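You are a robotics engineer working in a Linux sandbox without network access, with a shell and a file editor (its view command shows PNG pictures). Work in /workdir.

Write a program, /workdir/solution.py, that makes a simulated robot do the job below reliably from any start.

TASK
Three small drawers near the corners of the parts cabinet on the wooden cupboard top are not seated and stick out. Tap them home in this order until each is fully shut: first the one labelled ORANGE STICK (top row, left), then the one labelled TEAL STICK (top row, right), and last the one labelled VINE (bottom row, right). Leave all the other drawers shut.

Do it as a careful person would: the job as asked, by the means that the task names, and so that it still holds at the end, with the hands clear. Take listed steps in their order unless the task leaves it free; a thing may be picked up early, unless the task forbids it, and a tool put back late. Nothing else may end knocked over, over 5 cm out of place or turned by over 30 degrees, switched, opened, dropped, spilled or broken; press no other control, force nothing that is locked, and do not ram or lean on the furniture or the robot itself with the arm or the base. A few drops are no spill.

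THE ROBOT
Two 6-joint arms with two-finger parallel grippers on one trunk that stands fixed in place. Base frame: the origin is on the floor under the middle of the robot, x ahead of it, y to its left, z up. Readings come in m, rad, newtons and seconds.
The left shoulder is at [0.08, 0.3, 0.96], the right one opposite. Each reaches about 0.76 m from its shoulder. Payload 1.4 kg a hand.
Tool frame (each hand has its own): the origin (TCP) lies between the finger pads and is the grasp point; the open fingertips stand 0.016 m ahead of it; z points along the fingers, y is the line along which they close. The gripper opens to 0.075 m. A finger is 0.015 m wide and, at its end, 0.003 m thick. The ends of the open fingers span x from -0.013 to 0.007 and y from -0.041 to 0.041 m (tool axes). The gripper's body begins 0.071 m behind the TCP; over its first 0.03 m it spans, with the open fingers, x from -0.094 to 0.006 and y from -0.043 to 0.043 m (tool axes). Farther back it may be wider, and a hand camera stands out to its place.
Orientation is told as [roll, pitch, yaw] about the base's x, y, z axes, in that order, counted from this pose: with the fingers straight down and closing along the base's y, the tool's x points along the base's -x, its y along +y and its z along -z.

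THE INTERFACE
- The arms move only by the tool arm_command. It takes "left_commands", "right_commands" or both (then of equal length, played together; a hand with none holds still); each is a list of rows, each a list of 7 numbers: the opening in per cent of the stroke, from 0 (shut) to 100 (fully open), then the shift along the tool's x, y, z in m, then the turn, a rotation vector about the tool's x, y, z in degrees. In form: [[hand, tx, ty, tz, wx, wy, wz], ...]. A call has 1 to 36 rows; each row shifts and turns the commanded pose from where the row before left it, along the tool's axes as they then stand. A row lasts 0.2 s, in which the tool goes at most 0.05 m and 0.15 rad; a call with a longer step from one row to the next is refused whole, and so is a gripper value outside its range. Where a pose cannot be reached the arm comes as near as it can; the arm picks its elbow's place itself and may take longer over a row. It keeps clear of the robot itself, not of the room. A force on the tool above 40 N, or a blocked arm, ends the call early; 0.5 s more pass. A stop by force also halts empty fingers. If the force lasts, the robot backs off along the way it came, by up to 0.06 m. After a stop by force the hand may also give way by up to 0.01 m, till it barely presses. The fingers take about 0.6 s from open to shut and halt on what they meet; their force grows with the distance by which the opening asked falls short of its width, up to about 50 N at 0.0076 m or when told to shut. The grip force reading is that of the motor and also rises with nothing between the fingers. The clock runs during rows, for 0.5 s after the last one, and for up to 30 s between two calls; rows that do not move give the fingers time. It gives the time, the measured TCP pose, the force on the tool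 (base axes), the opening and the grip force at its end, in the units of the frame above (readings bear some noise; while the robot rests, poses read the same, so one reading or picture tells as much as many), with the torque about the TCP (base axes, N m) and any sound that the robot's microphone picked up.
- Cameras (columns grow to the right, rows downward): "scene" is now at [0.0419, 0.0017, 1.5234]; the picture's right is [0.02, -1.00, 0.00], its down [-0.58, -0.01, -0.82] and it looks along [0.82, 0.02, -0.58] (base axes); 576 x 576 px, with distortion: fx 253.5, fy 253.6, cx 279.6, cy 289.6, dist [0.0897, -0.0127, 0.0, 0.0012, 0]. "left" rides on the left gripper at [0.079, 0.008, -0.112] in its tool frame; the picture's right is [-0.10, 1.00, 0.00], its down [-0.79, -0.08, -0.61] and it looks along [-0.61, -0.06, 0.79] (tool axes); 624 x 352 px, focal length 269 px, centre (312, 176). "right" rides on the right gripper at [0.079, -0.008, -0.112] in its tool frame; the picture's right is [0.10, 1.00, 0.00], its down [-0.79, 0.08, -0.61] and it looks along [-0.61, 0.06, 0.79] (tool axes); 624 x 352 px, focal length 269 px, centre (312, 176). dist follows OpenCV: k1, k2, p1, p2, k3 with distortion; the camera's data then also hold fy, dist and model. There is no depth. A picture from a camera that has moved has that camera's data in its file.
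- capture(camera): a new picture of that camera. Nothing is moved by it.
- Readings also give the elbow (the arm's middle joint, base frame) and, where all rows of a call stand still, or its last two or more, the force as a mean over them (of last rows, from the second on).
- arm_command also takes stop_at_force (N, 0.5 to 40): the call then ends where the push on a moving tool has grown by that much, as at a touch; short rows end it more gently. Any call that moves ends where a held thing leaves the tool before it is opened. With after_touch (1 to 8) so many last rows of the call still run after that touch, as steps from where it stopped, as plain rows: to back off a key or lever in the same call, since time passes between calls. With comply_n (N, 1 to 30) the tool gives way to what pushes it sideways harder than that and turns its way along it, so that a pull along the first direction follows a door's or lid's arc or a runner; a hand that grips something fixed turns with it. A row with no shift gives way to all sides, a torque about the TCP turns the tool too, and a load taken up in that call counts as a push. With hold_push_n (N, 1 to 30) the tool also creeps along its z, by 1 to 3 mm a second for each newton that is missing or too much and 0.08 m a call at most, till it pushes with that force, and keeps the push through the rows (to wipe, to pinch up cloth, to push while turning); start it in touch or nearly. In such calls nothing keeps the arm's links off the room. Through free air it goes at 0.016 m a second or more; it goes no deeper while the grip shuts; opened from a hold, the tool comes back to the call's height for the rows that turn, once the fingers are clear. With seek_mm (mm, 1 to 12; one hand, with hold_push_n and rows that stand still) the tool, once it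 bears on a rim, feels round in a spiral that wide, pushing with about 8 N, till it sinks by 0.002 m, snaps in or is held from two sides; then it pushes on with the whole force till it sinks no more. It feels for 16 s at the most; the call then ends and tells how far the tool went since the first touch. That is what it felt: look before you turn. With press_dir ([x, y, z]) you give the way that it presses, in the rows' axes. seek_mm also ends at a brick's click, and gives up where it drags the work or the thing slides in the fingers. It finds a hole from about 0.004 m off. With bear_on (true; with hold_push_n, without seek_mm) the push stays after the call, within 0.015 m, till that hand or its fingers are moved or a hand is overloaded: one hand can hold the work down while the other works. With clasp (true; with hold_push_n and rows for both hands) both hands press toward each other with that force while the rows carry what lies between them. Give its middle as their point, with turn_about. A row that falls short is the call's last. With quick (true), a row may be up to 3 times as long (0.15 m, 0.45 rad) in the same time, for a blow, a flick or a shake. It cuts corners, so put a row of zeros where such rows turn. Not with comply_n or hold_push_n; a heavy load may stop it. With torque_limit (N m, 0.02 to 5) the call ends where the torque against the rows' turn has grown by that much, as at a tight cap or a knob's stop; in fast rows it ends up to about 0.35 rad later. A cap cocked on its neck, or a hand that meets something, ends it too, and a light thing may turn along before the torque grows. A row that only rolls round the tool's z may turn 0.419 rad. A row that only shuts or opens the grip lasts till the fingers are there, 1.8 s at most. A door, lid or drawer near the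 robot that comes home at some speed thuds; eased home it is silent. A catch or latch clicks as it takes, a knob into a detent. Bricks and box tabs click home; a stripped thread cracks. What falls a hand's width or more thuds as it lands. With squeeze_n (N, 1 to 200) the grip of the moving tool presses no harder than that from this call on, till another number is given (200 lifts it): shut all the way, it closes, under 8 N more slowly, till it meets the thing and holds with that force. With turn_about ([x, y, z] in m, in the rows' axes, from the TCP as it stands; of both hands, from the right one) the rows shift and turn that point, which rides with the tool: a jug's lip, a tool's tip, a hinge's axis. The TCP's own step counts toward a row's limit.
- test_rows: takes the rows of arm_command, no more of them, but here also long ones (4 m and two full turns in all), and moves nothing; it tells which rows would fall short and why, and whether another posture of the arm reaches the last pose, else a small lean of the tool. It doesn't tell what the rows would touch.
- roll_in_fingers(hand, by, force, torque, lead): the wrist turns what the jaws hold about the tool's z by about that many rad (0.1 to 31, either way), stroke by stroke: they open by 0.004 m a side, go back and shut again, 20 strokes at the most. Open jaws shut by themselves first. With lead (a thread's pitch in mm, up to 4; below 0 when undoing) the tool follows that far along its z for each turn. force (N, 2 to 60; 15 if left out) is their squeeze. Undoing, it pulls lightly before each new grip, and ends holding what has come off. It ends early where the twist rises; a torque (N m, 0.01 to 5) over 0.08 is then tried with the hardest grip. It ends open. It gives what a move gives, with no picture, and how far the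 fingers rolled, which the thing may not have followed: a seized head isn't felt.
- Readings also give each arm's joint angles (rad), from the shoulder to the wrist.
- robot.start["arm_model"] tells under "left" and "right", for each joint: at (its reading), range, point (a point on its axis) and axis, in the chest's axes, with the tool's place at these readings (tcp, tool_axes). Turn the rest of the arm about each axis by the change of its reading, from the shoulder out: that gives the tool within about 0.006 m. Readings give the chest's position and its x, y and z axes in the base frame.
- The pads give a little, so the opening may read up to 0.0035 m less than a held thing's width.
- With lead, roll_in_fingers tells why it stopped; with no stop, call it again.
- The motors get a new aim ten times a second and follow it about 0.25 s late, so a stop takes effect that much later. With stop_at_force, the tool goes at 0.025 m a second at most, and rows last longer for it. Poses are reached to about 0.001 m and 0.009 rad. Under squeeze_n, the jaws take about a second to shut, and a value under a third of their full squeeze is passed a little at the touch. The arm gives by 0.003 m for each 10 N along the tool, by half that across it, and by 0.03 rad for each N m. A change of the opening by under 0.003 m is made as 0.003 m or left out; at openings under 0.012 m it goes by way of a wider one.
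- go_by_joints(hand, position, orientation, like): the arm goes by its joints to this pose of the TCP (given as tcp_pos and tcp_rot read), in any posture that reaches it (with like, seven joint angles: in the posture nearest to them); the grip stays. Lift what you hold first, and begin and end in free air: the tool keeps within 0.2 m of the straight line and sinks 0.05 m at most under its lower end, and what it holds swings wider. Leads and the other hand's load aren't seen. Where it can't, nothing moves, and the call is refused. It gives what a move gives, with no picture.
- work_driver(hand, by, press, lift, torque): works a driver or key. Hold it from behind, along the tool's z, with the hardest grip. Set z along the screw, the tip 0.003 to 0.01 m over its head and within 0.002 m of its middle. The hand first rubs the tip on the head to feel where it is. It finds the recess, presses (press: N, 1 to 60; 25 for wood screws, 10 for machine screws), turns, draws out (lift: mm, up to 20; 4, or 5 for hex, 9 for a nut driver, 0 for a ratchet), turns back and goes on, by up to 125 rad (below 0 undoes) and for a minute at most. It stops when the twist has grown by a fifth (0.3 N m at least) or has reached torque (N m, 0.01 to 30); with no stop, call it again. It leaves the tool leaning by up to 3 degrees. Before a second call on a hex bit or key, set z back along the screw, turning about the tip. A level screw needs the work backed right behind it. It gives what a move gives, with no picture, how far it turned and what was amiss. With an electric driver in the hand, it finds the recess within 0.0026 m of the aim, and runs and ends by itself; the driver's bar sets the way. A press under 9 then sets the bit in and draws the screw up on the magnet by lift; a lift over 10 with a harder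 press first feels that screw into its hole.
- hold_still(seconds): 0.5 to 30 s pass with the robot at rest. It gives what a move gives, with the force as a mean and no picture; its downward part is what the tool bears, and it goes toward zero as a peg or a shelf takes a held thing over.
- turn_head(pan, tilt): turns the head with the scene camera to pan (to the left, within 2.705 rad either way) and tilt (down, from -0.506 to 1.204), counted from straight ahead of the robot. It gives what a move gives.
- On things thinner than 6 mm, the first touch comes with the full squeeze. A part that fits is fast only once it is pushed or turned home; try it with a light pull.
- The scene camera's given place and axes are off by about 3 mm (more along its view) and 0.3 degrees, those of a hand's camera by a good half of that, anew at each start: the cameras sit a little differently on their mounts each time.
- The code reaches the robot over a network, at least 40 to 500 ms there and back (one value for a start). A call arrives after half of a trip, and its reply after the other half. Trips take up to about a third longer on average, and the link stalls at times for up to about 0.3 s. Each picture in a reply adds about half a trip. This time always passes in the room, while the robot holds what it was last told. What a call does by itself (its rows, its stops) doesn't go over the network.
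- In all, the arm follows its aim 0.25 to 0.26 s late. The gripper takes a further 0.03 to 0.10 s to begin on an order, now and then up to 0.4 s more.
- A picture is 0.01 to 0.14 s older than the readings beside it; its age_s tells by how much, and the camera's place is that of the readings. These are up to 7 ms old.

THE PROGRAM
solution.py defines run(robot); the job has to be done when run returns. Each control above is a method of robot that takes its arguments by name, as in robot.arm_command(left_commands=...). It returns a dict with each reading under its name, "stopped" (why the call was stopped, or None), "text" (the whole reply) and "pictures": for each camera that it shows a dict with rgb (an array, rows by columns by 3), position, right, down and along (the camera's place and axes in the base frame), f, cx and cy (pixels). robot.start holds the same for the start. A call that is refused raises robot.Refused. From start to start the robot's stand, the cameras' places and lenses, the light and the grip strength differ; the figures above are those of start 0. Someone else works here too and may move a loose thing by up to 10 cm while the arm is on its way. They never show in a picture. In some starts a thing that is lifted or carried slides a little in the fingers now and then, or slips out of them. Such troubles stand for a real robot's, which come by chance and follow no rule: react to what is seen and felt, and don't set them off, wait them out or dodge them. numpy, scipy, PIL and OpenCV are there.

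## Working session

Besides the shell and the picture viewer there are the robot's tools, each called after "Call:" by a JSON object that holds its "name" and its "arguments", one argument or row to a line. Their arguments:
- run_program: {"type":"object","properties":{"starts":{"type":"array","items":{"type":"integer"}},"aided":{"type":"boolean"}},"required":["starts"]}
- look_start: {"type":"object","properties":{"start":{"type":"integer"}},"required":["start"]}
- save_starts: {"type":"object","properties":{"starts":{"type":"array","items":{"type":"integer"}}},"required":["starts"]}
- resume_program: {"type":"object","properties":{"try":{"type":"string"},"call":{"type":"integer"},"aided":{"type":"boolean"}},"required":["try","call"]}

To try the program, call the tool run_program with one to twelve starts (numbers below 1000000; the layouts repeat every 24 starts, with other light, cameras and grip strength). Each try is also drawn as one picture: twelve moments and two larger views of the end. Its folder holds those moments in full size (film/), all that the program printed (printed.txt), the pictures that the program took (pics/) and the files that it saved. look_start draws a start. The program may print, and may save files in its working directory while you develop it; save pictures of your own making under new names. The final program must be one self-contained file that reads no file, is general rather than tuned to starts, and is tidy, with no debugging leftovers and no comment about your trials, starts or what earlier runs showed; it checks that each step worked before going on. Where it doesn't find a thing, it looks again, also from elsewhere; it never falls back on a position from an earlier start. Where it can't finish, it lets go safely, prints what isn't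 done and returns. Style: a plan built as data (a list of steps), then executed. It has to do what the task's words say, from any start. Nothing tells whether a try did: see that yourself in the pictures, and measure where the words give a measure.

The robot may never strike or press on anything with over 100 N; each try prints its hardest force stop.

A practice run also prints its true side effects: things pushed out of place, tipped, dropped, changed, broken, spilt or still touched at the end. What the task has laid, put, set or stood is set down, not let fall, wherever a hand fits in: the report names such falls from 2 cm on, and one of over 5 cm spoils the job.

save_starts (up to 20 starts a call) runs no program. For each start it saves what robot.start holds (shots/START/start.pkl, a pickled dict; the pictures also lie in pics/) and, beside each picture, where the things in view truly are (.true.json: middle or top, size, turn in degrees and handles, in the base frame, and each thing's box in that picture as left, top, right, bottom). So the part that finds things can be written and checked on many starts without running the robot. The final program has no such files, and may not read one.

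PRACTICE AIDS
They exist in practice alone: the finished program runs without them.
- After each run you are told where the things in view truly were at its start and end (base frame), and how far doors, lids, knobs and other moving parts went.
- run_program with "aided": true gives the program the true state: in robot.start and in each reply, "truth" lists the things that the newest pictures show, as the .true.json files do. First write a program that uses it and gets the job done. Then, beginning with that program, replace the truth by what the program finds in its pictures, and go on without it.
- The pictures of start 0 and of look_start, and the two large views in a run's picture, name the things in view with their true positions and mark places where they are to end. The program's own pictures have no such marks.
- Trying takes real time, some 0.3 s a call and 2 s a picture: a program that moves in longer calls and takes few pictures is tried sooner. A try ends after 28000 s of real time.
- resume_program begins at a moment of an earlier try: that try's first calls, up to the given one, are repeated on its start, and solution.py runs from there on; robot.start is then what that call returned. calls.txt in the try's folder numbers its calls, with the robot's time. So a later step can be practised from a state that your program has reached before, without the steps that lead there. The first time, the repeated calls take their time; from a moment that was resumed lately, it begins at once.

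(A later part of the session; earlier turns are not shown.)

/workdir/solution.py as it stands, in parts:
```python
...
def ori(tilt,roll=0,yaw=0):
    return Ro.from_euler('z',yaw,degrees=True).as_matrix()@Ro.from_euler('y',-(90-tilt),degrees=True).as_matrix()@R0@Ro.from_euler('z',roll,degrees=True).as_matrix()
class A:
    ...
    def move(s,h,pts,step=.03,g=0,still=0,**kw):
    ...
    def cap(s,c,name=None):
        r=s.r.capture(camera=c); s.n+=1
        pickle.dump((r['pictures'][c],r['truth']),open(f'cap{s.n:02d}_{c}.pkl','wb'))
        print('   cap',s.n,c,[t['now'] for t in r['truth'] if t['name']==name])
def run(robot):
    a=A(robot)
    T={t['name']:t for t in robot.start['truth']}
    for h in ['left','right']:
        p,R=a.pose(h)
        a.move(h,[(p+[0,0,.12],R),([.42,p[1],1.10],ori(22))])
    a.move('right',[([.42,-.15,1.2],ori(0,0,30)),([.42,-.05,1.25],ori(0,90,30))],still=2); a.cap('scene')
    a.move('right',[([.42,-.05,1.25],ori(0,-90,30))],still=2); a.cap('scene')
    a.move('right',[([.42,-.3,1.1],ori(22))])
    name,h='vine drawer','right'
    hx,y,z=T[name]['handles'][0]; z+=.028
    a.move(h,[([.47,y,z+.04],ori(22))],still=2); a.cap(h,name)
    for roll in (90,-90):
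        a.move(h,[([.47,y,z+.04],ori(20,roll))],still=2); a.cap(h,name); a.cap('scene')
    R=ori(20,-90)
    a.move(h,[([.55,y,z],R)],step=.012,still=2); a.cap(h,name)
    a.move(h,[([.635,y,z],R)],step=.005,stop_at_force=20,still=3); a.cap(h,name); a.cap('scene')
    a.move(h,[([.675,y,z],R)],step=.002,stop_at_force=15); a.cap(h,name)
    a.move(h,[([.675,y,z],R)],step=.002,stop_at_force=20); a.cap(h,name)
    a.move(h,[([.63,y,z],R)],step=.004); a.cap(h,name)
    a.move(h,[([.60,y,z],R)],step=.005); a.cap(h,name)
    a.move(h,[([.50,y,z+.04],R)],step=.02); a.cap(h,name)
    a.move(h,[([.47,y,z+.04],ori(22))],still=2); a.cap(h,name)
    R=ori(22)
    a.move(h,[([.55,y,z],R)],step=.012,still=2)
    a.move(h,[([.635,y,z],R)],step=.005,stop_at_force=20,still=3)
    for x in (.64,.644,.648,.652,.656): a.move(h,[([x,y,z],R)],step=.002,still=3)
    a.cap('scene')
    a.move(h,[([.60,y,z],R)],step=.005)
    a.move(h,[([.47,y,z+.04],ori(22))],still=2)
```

View /workdir/pics/h.png

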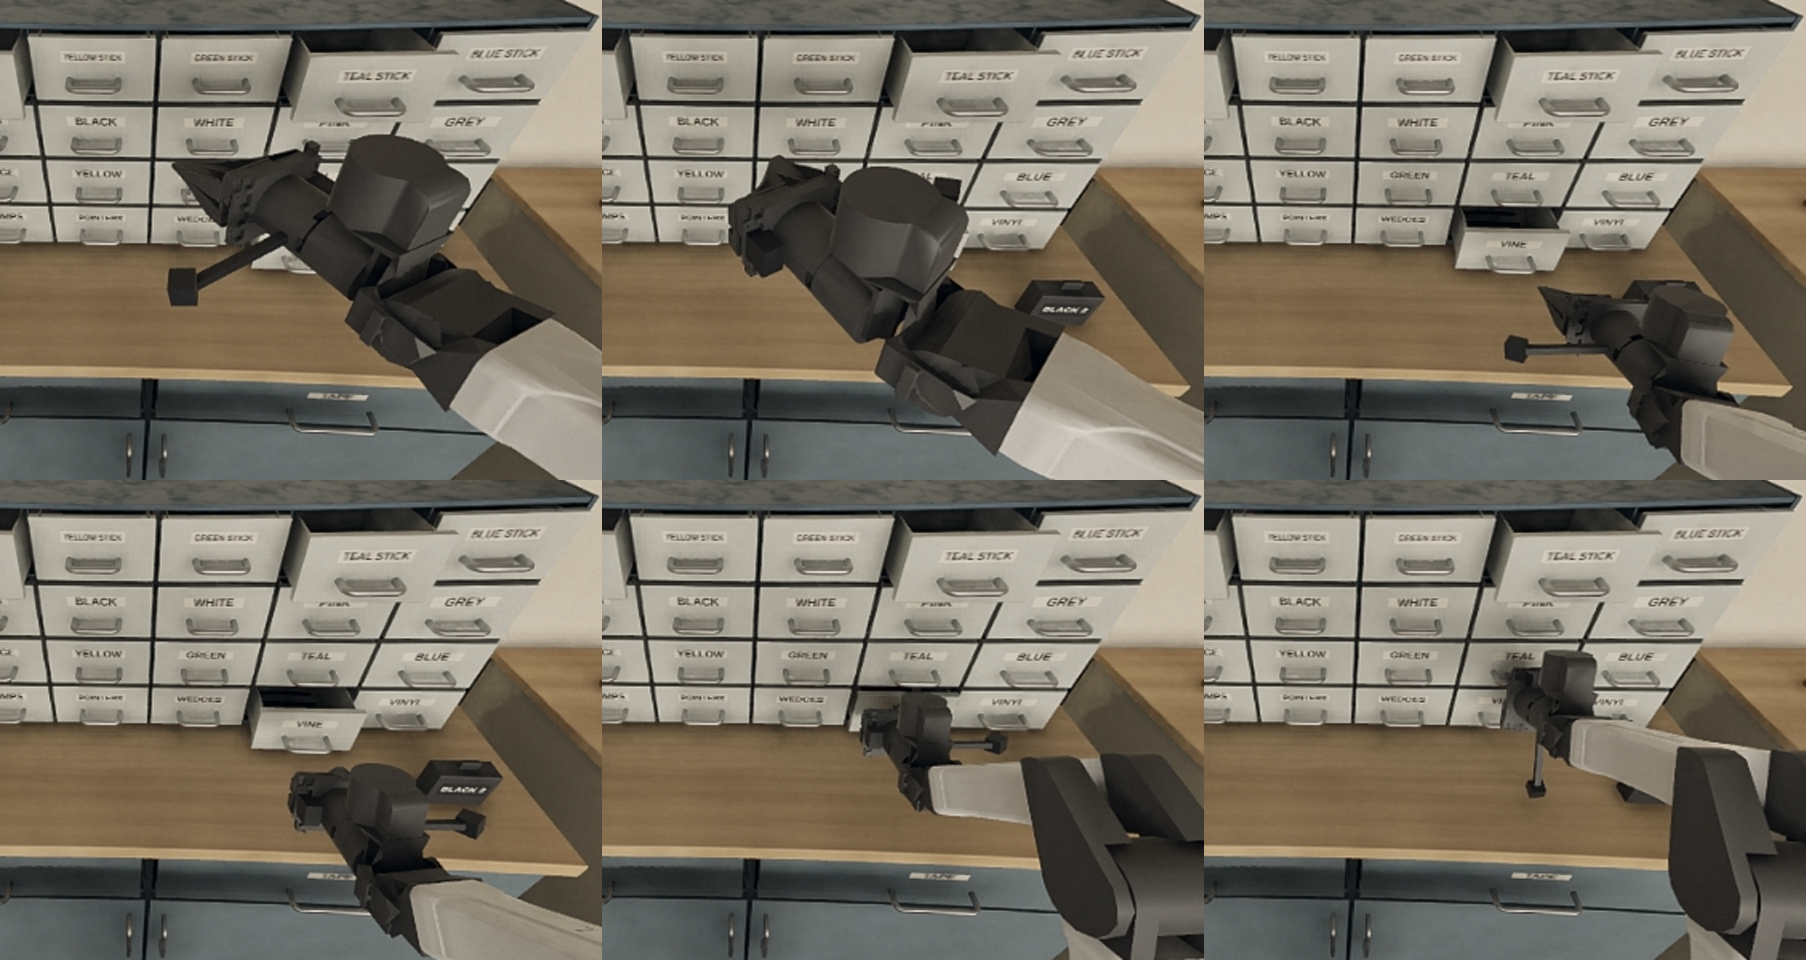

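```bash
cd /workdir; python - <<E
import pickle,glob,cv2,numpy as np
d='runs/004_start1/'
ims=[np.rot90(pickle.load(open(d+f'cap{n:02d}_right.pkl','rb'))[0]['rgb'][:,:,::-1],k) for n,k in [(4,1),(6,-1),(8,-1),(13,-1),(15,-1)]]
cv2.imwrite('pics/h.png',np.hstack(ims))
d='runs/002_start0/pics/'
a=cv2.imread(d+'036_left.png')[::-1,::-1][220:352,80:560]
b=cv2.imread(d+'100_right.png')[::-1,::-1][180:312,80:560]
c=cv2.imread(d+'102_scene.png')[215:347,50:530]
cv2.imwrite('pics/z1.png',cv2.resize(np.vstack([a,b,c]),None,fx=3.5,fy=3.5,interpolation=cv2.INTER_CUBIC))
E
```

```text
(no output)
```

View /workdir/pics/h.png

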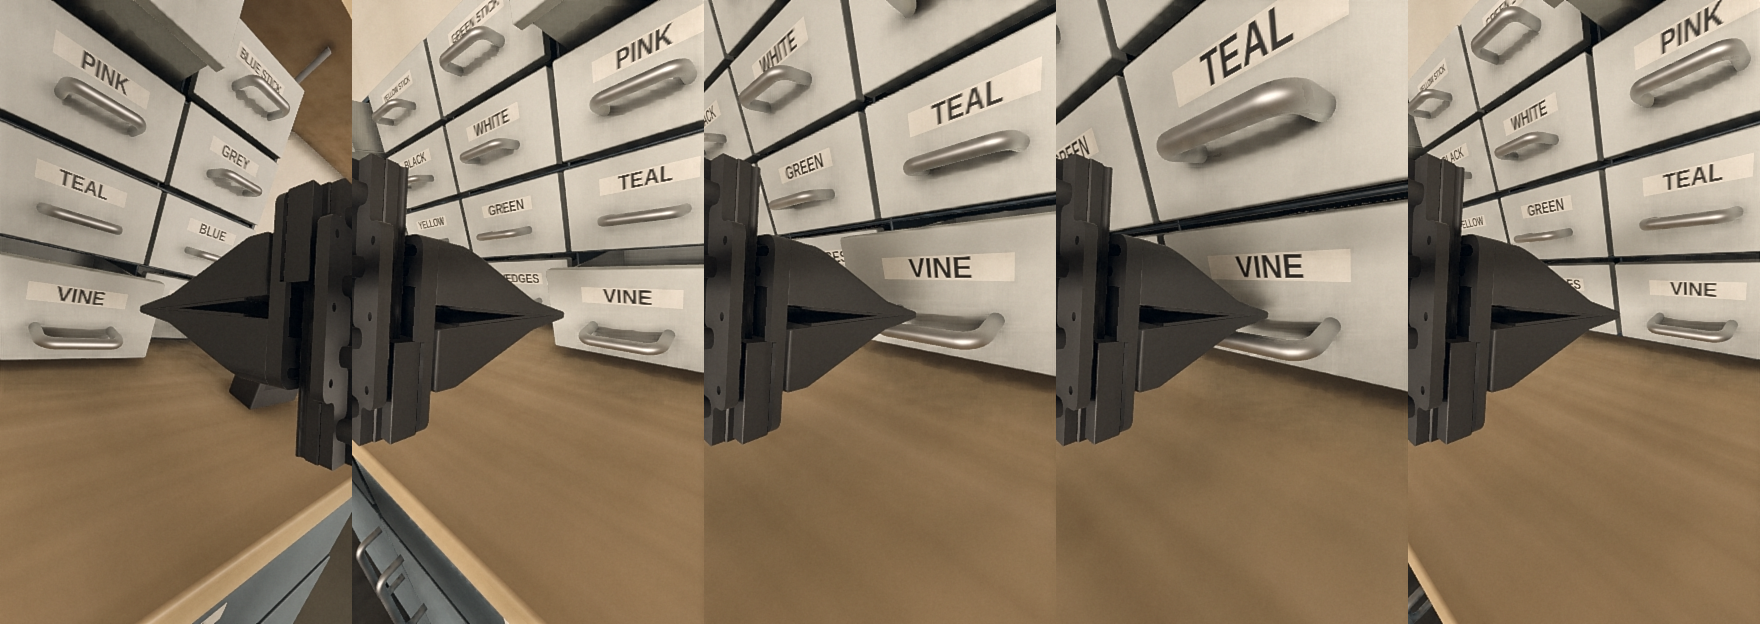

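View /workdir/pics/z1.png

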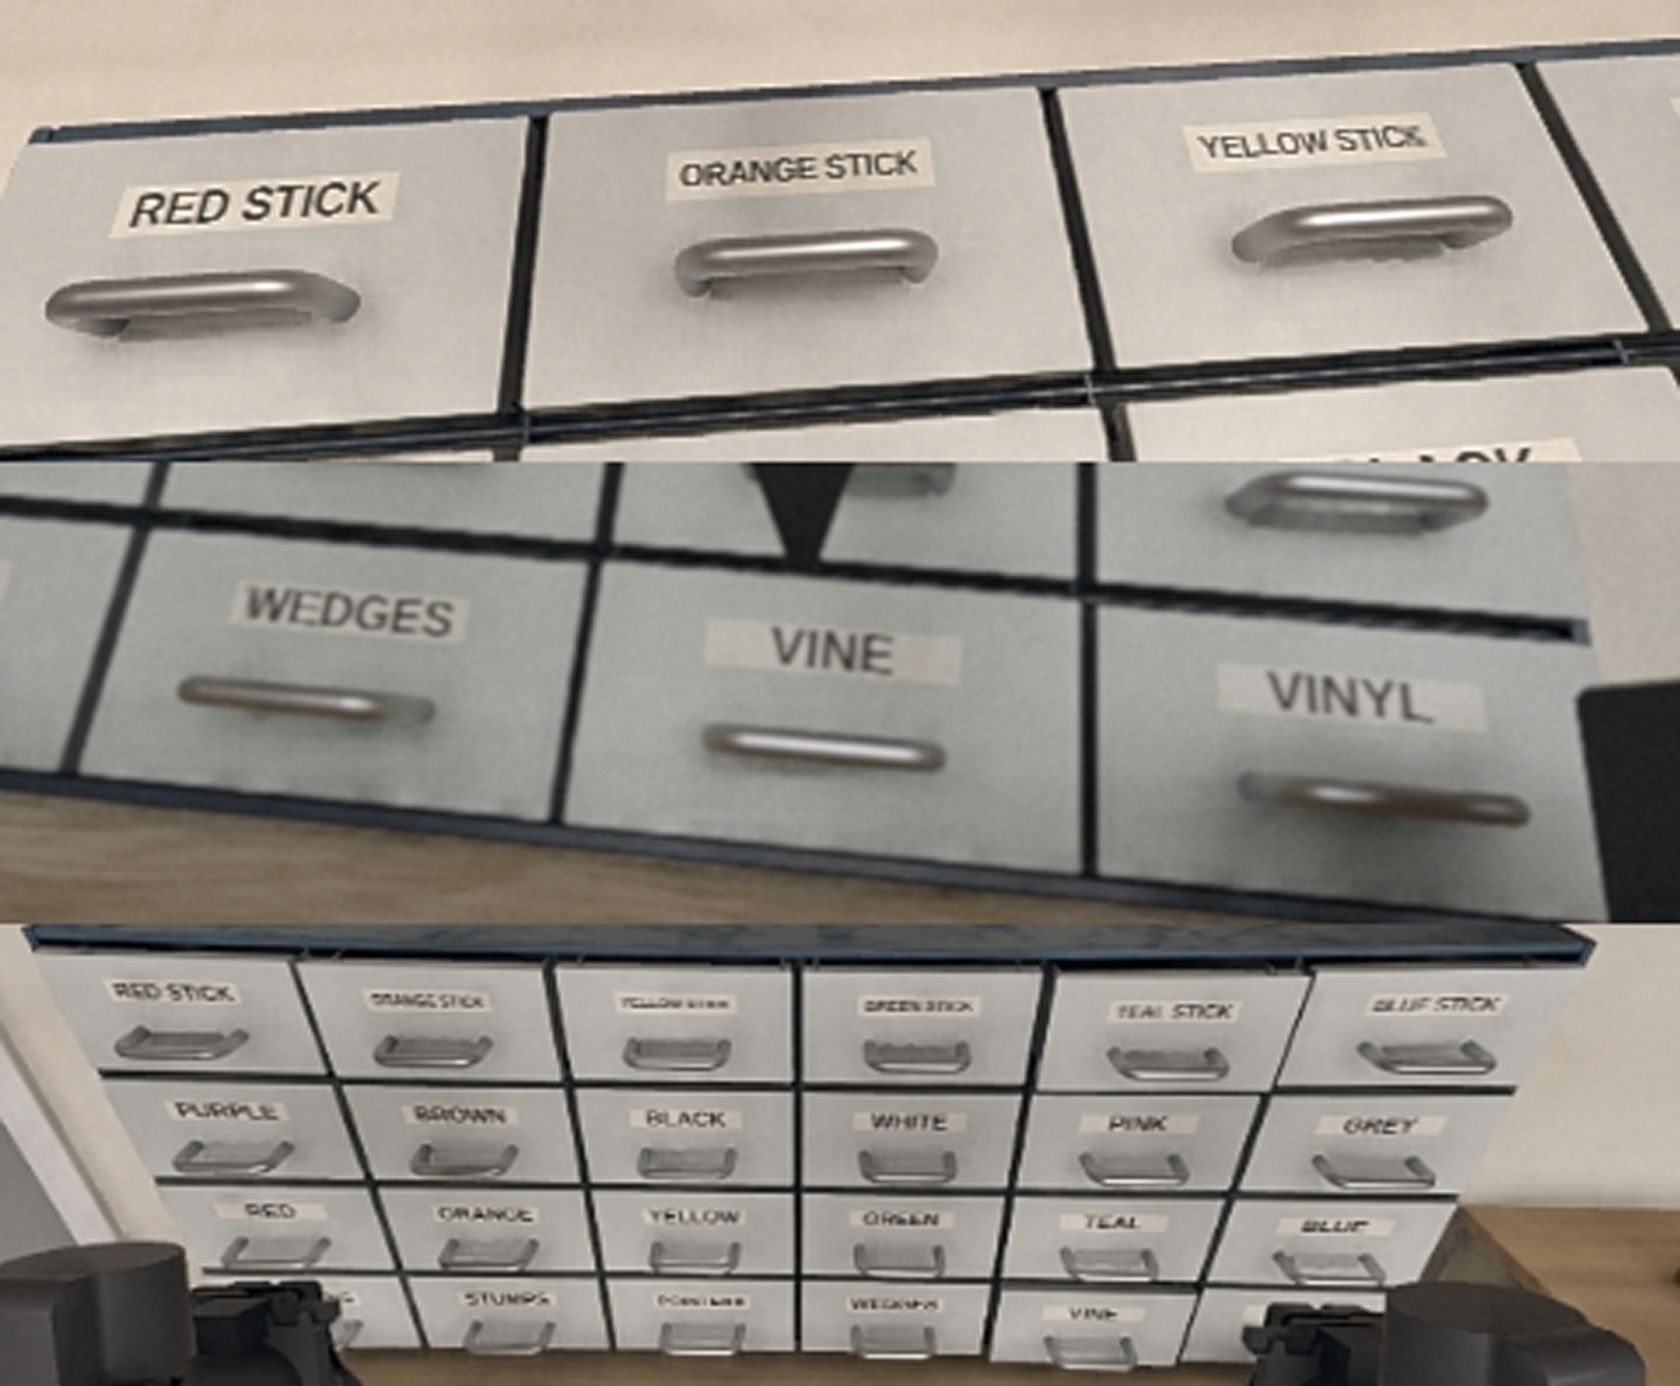

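```bash
cd /workdir; cat > dev/vis.py <<'E'
from dataclasses import dataclass
import cv2
import numpy as np
from scipy.ndimage import map_coordinates
from scipy.optimize import least_squares
from scipy.spatial.transform import Rotation

ROWS, COLUMNS = 4, 6
PITCH = np.array([0.1807, 0.099])
FRONT = PITCH - 0.007
CELLS = [(row, column) for row in range(ROWS) for column in range(COLUMNS)]


class View:
    def __init__(self, picture):
        self.grey = cv2.cvtColor(np.ascontiguousarray(picture["rgb"]), cv2.COLOR_RGB2GRAY).astype(np.float32)
        self.position = np.array(picture["position"], float)
        self.axes = np.array([picture[name] for name in ("right", "down", "along")], float)
        self.focal = np.array([picture["f"], picture.get("fy", picture["f"])])
        self.centre = np.array([picture["cx"], picture["cy"]])
        self.dist = np.array(picture.get("dist", np.zeros(5)), float)

    def sample(self, points):
        local = (points - self.position) @ self.axes.T
        depth = np.maximum(local[..., 2], 1e-3)
        x, y = local[..., 0] / depth, local[..., 1] / depth
        k1, k2, p1, p2, k3 = self.dist
        r2 = x * x + y * y
        radial = 1 + r2 * (k1 + r2 * (k2 + r2 * k3))
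        u = self.centre[0] + self.focal[0] * (x * radial + 2 * p1 * x * y + p2 * (r2 + 2 * x * x))
        v = self.centre[1] + self.focal[1] * (y * radial + 2 * p2 * x * y + p1 * (r2 + 2 * y * y))
        grey = map_coordinates(self.grey, [v - 0.5, u - 0.5], order=1, cval=np.nan)
        return np.where(r2 < 4, grey, np.nan)


@dataclass
class Cabinet:
    middle: np.ndarray
    axes: np.ndarray  # columns: right, down, inward

    @staticmethod
    def facing(middle, yaw):
        upright = np.array([[0.0, 0, 1], [-1, 0, 0], [0, -1, 0]])
        return Cabinet(np.array(middle, float), Rotation.from_euler("z", yaw).as_matrix() @ upright)

    def point(self, right, down, out=0.0):
        return self.middle + np.stack(np.broadcast_arrays(right, down, -np.asarray(out)), axis=-1) @ self.axes.T

    def local(self, points):
        return (points - self.middle) @ self.axes


def cell_middle(cell):
    return (np.array([cell[1], cell[0]]) - [(COLUMNS - 1) / 2, (ROWS - 1) / 2]) * PITCH


def search_cabinet(view):
    grain = 0.004
    right, down = np.meshgrid(np.arange(-1.0, 1.0, grain), np.arange(-0.6, 0.6, grain))
    half = np.round(PITCH * [COLUMNS, ROWS] / 2 / grain).astype(int)
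    lines = []
    for axis, count in enumerate((COLUMNS, ROWS)):
        along = np.arange(-half[axis], half[axis] + 1) * grain
        gaps = (np.arange(1, count) - count / 2) * PITCH[axis]
        lines.append(np.exp(-0.5 * ((along[:, None] - gaps) / grain) ** 2).sum(axis=1))
    pattern = np.maximum(lines[0][None, :], lines[1][:, None]).astype(np.float32)
    best_score, best = 0.0, None
    for yaw in np.radians([-8, -4, 0, 4, 8]):
        for ahead in np.arange(0.5, 0.85, 0.012):
            wall = Cabinet.facing([ahead, 0, 1.1], yaw)
            flat = np.nan_to_num(view.sample(wall.point(right, down))).astype(np.float32) + 5
            grooves = 1 - flat / cv2.morphologyEx(flat, cv2.MORPH_CLOSE, np.ones((7, 7), np.uint8))
            _, score, _, (i, j) = cv2.minMaxLoc(cv2.matchTemplate(grooves, pattern, cv2.TM_CCOEFF_NORMED))
            if score > best_score:
                at = (j + half[1], i + half[0])
                best_score, best = score, Cabinet.facing(wall.point(right[at], down[at]), yaw)
    return best, best_score


def front_edges(view, cabinet, cells, reach):
    across = np.arange(-reach - 0.004, reach + 0.0041, 0.0005)
    found = []
    for cell in cells:
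        for axis, sign in ((0, -1), (0, 1), (1, -1), (1, 1)):
            for station in (-0.32, -0.16, 0.0, 0.16, 0.32):
                spot = cell_middle(cell)
                spot[axis] += sign * FRONT[axis] / 2
                spot[1 - axis] += station * FRONT[1 - axis]
                offsets = np.meshgrid(sign * across, np.linspace(-0.006, 0.006, 7))
                profile = view.sample(cabinet.point(spot[0] + offsets[axis], spot[1] + offsets[1 - axis])).mean(axis=0)
                light, darkest = profile[:4].mean(), int(np.argmin(profile))
                if not profile[darkest] < 0.55 * light or light < 0.5*np.percentile(view.grey,80):
                    continue
                level = (light + profile[darkest]) / 2
                k = int(np.argmax(profile < level))
                if k < 4: continue
                shift = np.interp(level, profile[[k, k - 1]], across[[k, k - 1]])
                if abs(shift) > reach: continue
                nominal = spot[axis]
                spot[axis] += sign * shift
                found.append((*cell, axis, sign, nominal, *(cabinet.point(*spot) - view.position)))
    return np.array(found).reshape(-1, 8)


def fit_cabinet(view, guess, cells, free=None, reaches=(0.010, 0.005), debug=False):
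    cabinet = guess
    for reach in reaches:
        edges = front_edges(view, cabinet, cells, reach)
        if len(edges) < 40:
            return None
        axis, sign, nominal, rays = edges[:, 2].astype(int), edges[:, 3], edges[:, 4], edges[:, 5:]
        own = (edges[:, 0] == free[0]) & (edges[:, 1] == free[1]) if free else np.zeros(len(edges), bool)
        def moved(p):
            return Cabinet(cabinet.middle + p[:3], Rotation.from_rotvec(p[3:6]).as_matrix() @ cabinet.axes)
        def misfit(p):
            c = moved(p)
            eye, way = c.local(view.position), rays @ c.axes
            hit = eye + way * ((-p[8] * own - eye[2]) / way[:, 2])[:, None]
            return np.r_[hit[np.arange(len(hit)), axis] - nominal - sign * p[6:8][axis], 0.02 * p[3:6], 0.01 * p[8]]
        fit = least_squares(misfit, np.zeros(9), loss="cauchy", f_scale=0.0007, x_scale=0.01)
        cabinet = moved(fit.x)
    if debug: return cabinet, fit.x, edges, fit.fun[:len(edges)]
    return cabinet
E
cat > dev/t1.py <<'E'
import sys,pickle,json,time; sys.path.insert(0,'dev')
from vis import *
np.set_printoptions(precision=4,suppress=True,linewidth=200)
for i in range(20):
    s=pickle.load(open(f'shots/{i}/start.pkl','rb')); T={t['name']:t for t in json.load(open(f'shots/{i}/pics/000_scene.true.json'))['things']}
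    y=T['orange stick drawer']['centre'][1]-.271
    v=View(s['pictures']['scene']); t=time.time()
    c,sc=search_cabinet(v); t1=time.time()
    c2,p,e,r=fit_cabinet(v,c,CELLS,debug=True)
    print(i,round(sc,2),c.middle-[0,y,1.0755],c.axes[1,2].round(3),'|',c2.middle-[0,y,1.0755],np.degrees(Rotation.from_matrix(c2.axes@Cabinet.facing([0,0,0],0).axes.T).as_rotvec()).round(2),p[6:8],len(e),(np.abs(r)<.001).sum(),np.median(np.abs(r)).round(5),round(t1-t,1),round(time.time()-t1,1))
E
python dev/t1.py
```

```text
0 0.63 [ 0.656  -0.004   0.0085] 0.0 | [ 0.6593 -0.0017  0.006 ] [ 0.13  0.37 -0.09] [-0.0002 -0.0007] 348 308 0.00024 2.4 1.1
1 0.64 [0.668  0.002  0.0005] 0.0 | [0.6647 0.002  0.0047] [0.16 0.41 0.04] [-0.0002 -0.0006] 359 319 0.00025 2.3 1.1
2 0.64 [ 0.656  -0.004   0.0045] 0.0 | [ 0.6592 -0.0049  0.0042] [-0.04  0.6  -0.2 ] [-0.0002 -0.0006] 342 299 0.00031 2.4 1.5
3 0.6 [ 0.668  -0.      0.0125] 0.0 | [ 0.6653 -0.0014  0.0127] [-0.18 -0.11  0.08] [-0.0004 -0.0009] 319 287 0.0003 2.4 1.0
4 0.65 [ 0.668  -0.006   0.0045] 0.0 | [ 0.6606 -0.0049  0.0099] [-0.01 -0.05 -0.1 ] [-0.0003 -0.0007] 335 291 0.00027 2.6 1.2
5 0.64 [ 0.668  -0.      0.0125] 0.0 | [0.6666 0.0006 0.0123] [-0.02  0.08  0.22] [-0.0002 -0.0007] 341 311 0.00024 2.5 1.1
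6 0.64 [ 0.668  -0.      0.0005] 0.0 | [ 0.6629 -0.0016  0.005 ] [-0.3   0.12  0.06] [-0.0003 -0.0008] 336 283 0.00031 2.7 1.2
7 0.66 [0.668  0.002  0.0045] 0.0 | [0.6705 0.0022 0.0034] [0.03 0.01 0.13] [-0.0002 -0.0007] 339 311 0.0002 2.5 1.5
8 0.59 [0.656  0.004  0.0125] 0.0 | [0.6609 0.0042 0.01  ] [ 0.41 -0.    0.  ] [-0.0002 -0.0007] 340 304 0.00026 2.6 0.9
9 0.64 [ 0.668  -0.004   0.0085] 0.0 | [ 0.6629 -0.0026  0.0131] [-0.03 -0.07 -0.02] [-0.0002 -0.0006] 338 305 0.00025 2.7 1.0
10 0.63 [ 0.656  -0.006   0.0085] 0.0 | [ 0.6555 -0.0049  0.0075] [-0.26  0.16 -0.02] [-0.0002 -0.0008] 345 308 0.00022 2.6 1.2
11 0.66 [ 0.656  -0.004   0.0125] 0.0 | [ 0.6577 -0.0048  0.0115] [-0.11  0.31  0.09] [-0.0001 -0.0006] 345 307 0.00022 2.5 1.1
12 0.64 [ 0.668  -0.006   0.0125] 0.0 | [ 0.6624 -0.0057  0.0159] [-0.29 -0.   -0.09] [-0.0002 -0.0007] 343 305 0.00027 2.6 1.2
13 0.65 [ 0.668  -0.      0.0085] 0.0 | [0.6691 0.0013 0.0069] [-0.01  0.09 -0.05] [-0.0002 -0.0007] 349 308 0.00026 2.5 1.7
14 0.63 [ 0.668  -0.002   0.0085] 0.0 | [ 0.669  -0.0028  0.0067] [ 0.29  0.12 -0.05] [-0.0003 -0.0007] 341 304 0.00027 2.6 0.9
15 0.63 [ 0.668  -0.      0.0125] 0.0 | [0.6667 0.0002 0.0118] [ 0.14  0.06 -0.08] [-0.0002 -0.0005] 349 301 0.00032 2.9 1.3
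16 0.59 [0.668  0.002  0.0045] 0.0 | [0.6609 0.0017 0.0099] [ 0.34  0.15 -0.12] [-0.0002 -0.0006] 347 309 0.00029 2.6 1.3
17 0.65 [ 0.668  -0.004   0.0085] 0.0 | [ 0.6646 -0.0022  0.0111] [-0.12 -0.12 -0.23] [-0.0003 -0.0007] 329 299 0.00023 2.6 1.1
18 0.66 [ 0.668  -0.006   0.0085] 0.0 | [ 0.6665 -0.0059  0.0112] [-0.   -0.06 -0.3 ] [-0.0002 -0.0007] 346 298 0.00028 2.7 1.1
19 0.61 [ 0.668  -0.004   0.0125] 0.0 | [ 0.6706 -0.0023  0.0098] [ 0.08 -0.16 -0.17] [-0.0003 -0.0006] 341 299 0.0003 2.7 1.3
```

```bash
cd /workdir; cat >> dev/vis.py <<'E'


def sticks_out(view, cabinet, cell):
    right, down = cell_middle(cell)
    across = right + np.linspace(-0.3, 0.3, 25) * FRONT[0]
    outs = np.arange(0, 0.16, 0.001)
    rim = np.percentile(view.sample(cabinet.point(across[None, :], down - FRONT[1] / 2, outs[:, None])), 30, axis=1)
    light = np.nanpercentile(view.sample(cabinet.point(np.linspace(-0.5, 0.5, 60)[None,:], down+np.linspace(-.04,.04,9)[:,None])), 70)
    return outs[np.argmax(rim > 0.55 * light)]
E
cat > dev/t2.py <<'E'
import sys,pickle,json,time; sys.path.insert(0,'dev')
from vis import *
P=[pickle.load(open(f'shots/{i}/start.pkl','rb'))['pictures']['scene'] for i in range(20)]+[pickle.load(open('runs/002_start0/cap19_scene.pkl','rb'))]
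for i,p in enumerate(P):
    v=View(p); c=fit_cabinet(v,search_cabinet(v)[0],CELLS)
    print(i,' | '.join(' '.join('%2d'%round(1000*sticks_out(v,c,(r,k))) for k in range(6)) for r in range(4)))
E
python dev/t2.py
python - <<'E'
s=open('/workdir/solution.py').read()
s=s[:s.index('def run(robot)')]
s=s.replace("pickle.dump((r['pictures'][c],r['truth']),","pickle.dump((r['pictures'][c],r['truth'],name,s.st[c+'_tcp_pos'] if c!='scene' else None),")
s+='''
def run(robot):
    a=A(robot)
    T={t['name']:t for t in robot.start['truth']}
    home=dict(a.cmd)
    for name,h,tilt,dz in [('orange stick drawer','left',12,-.099),('teal stick drawer','right',12,-.099),('vine drawer','right',22,.099)]:
        print(name)
        sg=1 if h=='left' else -1
        R=ori(tilt,90*sg); ax=R[:,2]
        hx,y,z=T[name]['handles'][0]; z+=.012; X=.6665
        look=np.array([X,y+.055*sg,z+dz])-.21*ax/ax[0]
        p,R1=a.cmd[h]
        a.move(h,([(p+[0,0,.12],R1)] if dz<0 else [])+[(look,R)],still=2); a.cap(h,name)
        tcp=lambda out: np.array([X-out,y,z+.021])-.016*ax
        out=.06
        for goal in (.02,.007,.002,-.02):
            a.move(h,[(tcp(out+.06),R)],step=.02)
            if goal>0: a.move(h,[(tcp(goal),R)],step=.03,stop_at_force=30)
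            else:
                a.move(h,[(tcp(.012),R)],step=.03,stop_at_force=30)
                a.move(h,[(tcp(goal),R)],step=.0015,stop_at_force=14)
                a.move(h,[(tcp(goal),R)],step=.0015,stop_at_force=22)
            p,_=a.cmd[h]
            a.move(h,[(p+[-.02,0,.008],R)],step=.005)
            a.move(h,[(p+[-.06,0,.015],R),(look,R)],step=.02,still=2); a.cap(h,name)
            out=max(goal,0)+.005
        if name[0]!='t':
            p,R1=home[h]; a.move(h,[(p+[0,0,.12],R1),(p,R1)])
    a.cap('scene')
'''
open('/workdir/solution.py','w').write(s)
E
```

```text
0  0 52  0  0 53  0 |  1  0  2  3  0  1 |  1  1  1  2  1  1 |  0  1  0  1 51  0
1  0 52  0  0 52  0 |  1  0  2  2  0  2 |  1  1  1  2  1  0 |  0  1  1  1 51  1
2  0 52  0  0 52  0 |  1  0  2  1  0  0 |  2  2  2  1  2  0 |  0  0  1  0 52  1
3  0 53  0  0 53  0 |  0  0  0  0  0  0 |  0  0  0  0  0  0 |  0  0  0  0 51  0
4  0 52  0  0 51  0 |  2  0  1  0  0  0 |  1  0  0  1  0  0 |  0  0  0  1 50  1
5  0 52  0  0 53  0 |  1  0  1  0  0  0 |  1  0  0  1  0  0 |  1  0  0  0 50  0
6  0 51  0  0 53  0 |  1  0  1  0  0  0 |  0  1  0  1  1  0 |  1  0  0  0 51  0
7  0 52  0  0 52  0 |  2  0  1  2  0  1 |  0  2  1  1  2  0 |  0  0  0  1 52  0
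8  0 52  0  0 51  0 |  2  0  2  1  0  1 |  1  1  1  1  1  0 |  0  0  0  1 51  0
9  0 51  0  0 52  0 |  1  0  1  1  0  1 |  0  1  0  1  0  0 |  0  0  0  0 51  0
10  0 52  0  0 54  0 |  1  0  1  2  0  1 |  1  1  1  2  1  0 |  0  0  1  1 51  0
11  0 51  0  0 51  0 |  1  0  1  1  0  0 |  0  1  0  0  0  0 |  0  0  0  1 51  0
12  0 53  0  0 53  0 |  1  0  0  2  0  0 |  1  0  0  0  1  1 |  0  0  1  0 53  0
13  0 52  0  0 52  0 |  1  0  2  2  0  1 |  1  1  1  1  1  1 |  1  0  1  1 51  1
14  0 52  0  0 52  0 |  0  0  1  1  0  0 |  1  0  1  0  1  0 |  0  0  0  1 51  0
15  0 52  0  0 52  0 |  1  0  2  1  0  1 |  1  0  1  2  0  2 |  0  0  2  1 51  0
16  0 52  0  0 52  0 |  2  0  2  2  0  2 |  1  1  1  1  1  1 |  1  0  1  1 51  1
17  0 52  0  0 52  0 |  0  0  0  0  0  0 |  0  0  0  0  0  0 |  0  0  0  0 50  0
18  0 51  0  0 52  0 |  1  0  1  1  0  2 |  1  1  1  0  1  1 |  1  0  1  0 50  1
19  0 53  0  0 52  0 |  0  0  2  1  0  0 |  1  1  0  0  2  0 |  0  0  0  0 53  0
20  0  0  0  0  3  0 |  1  3  2  3  2  1 |  1  1  1  3  1  1 |  0  1  0  1  7  0
```

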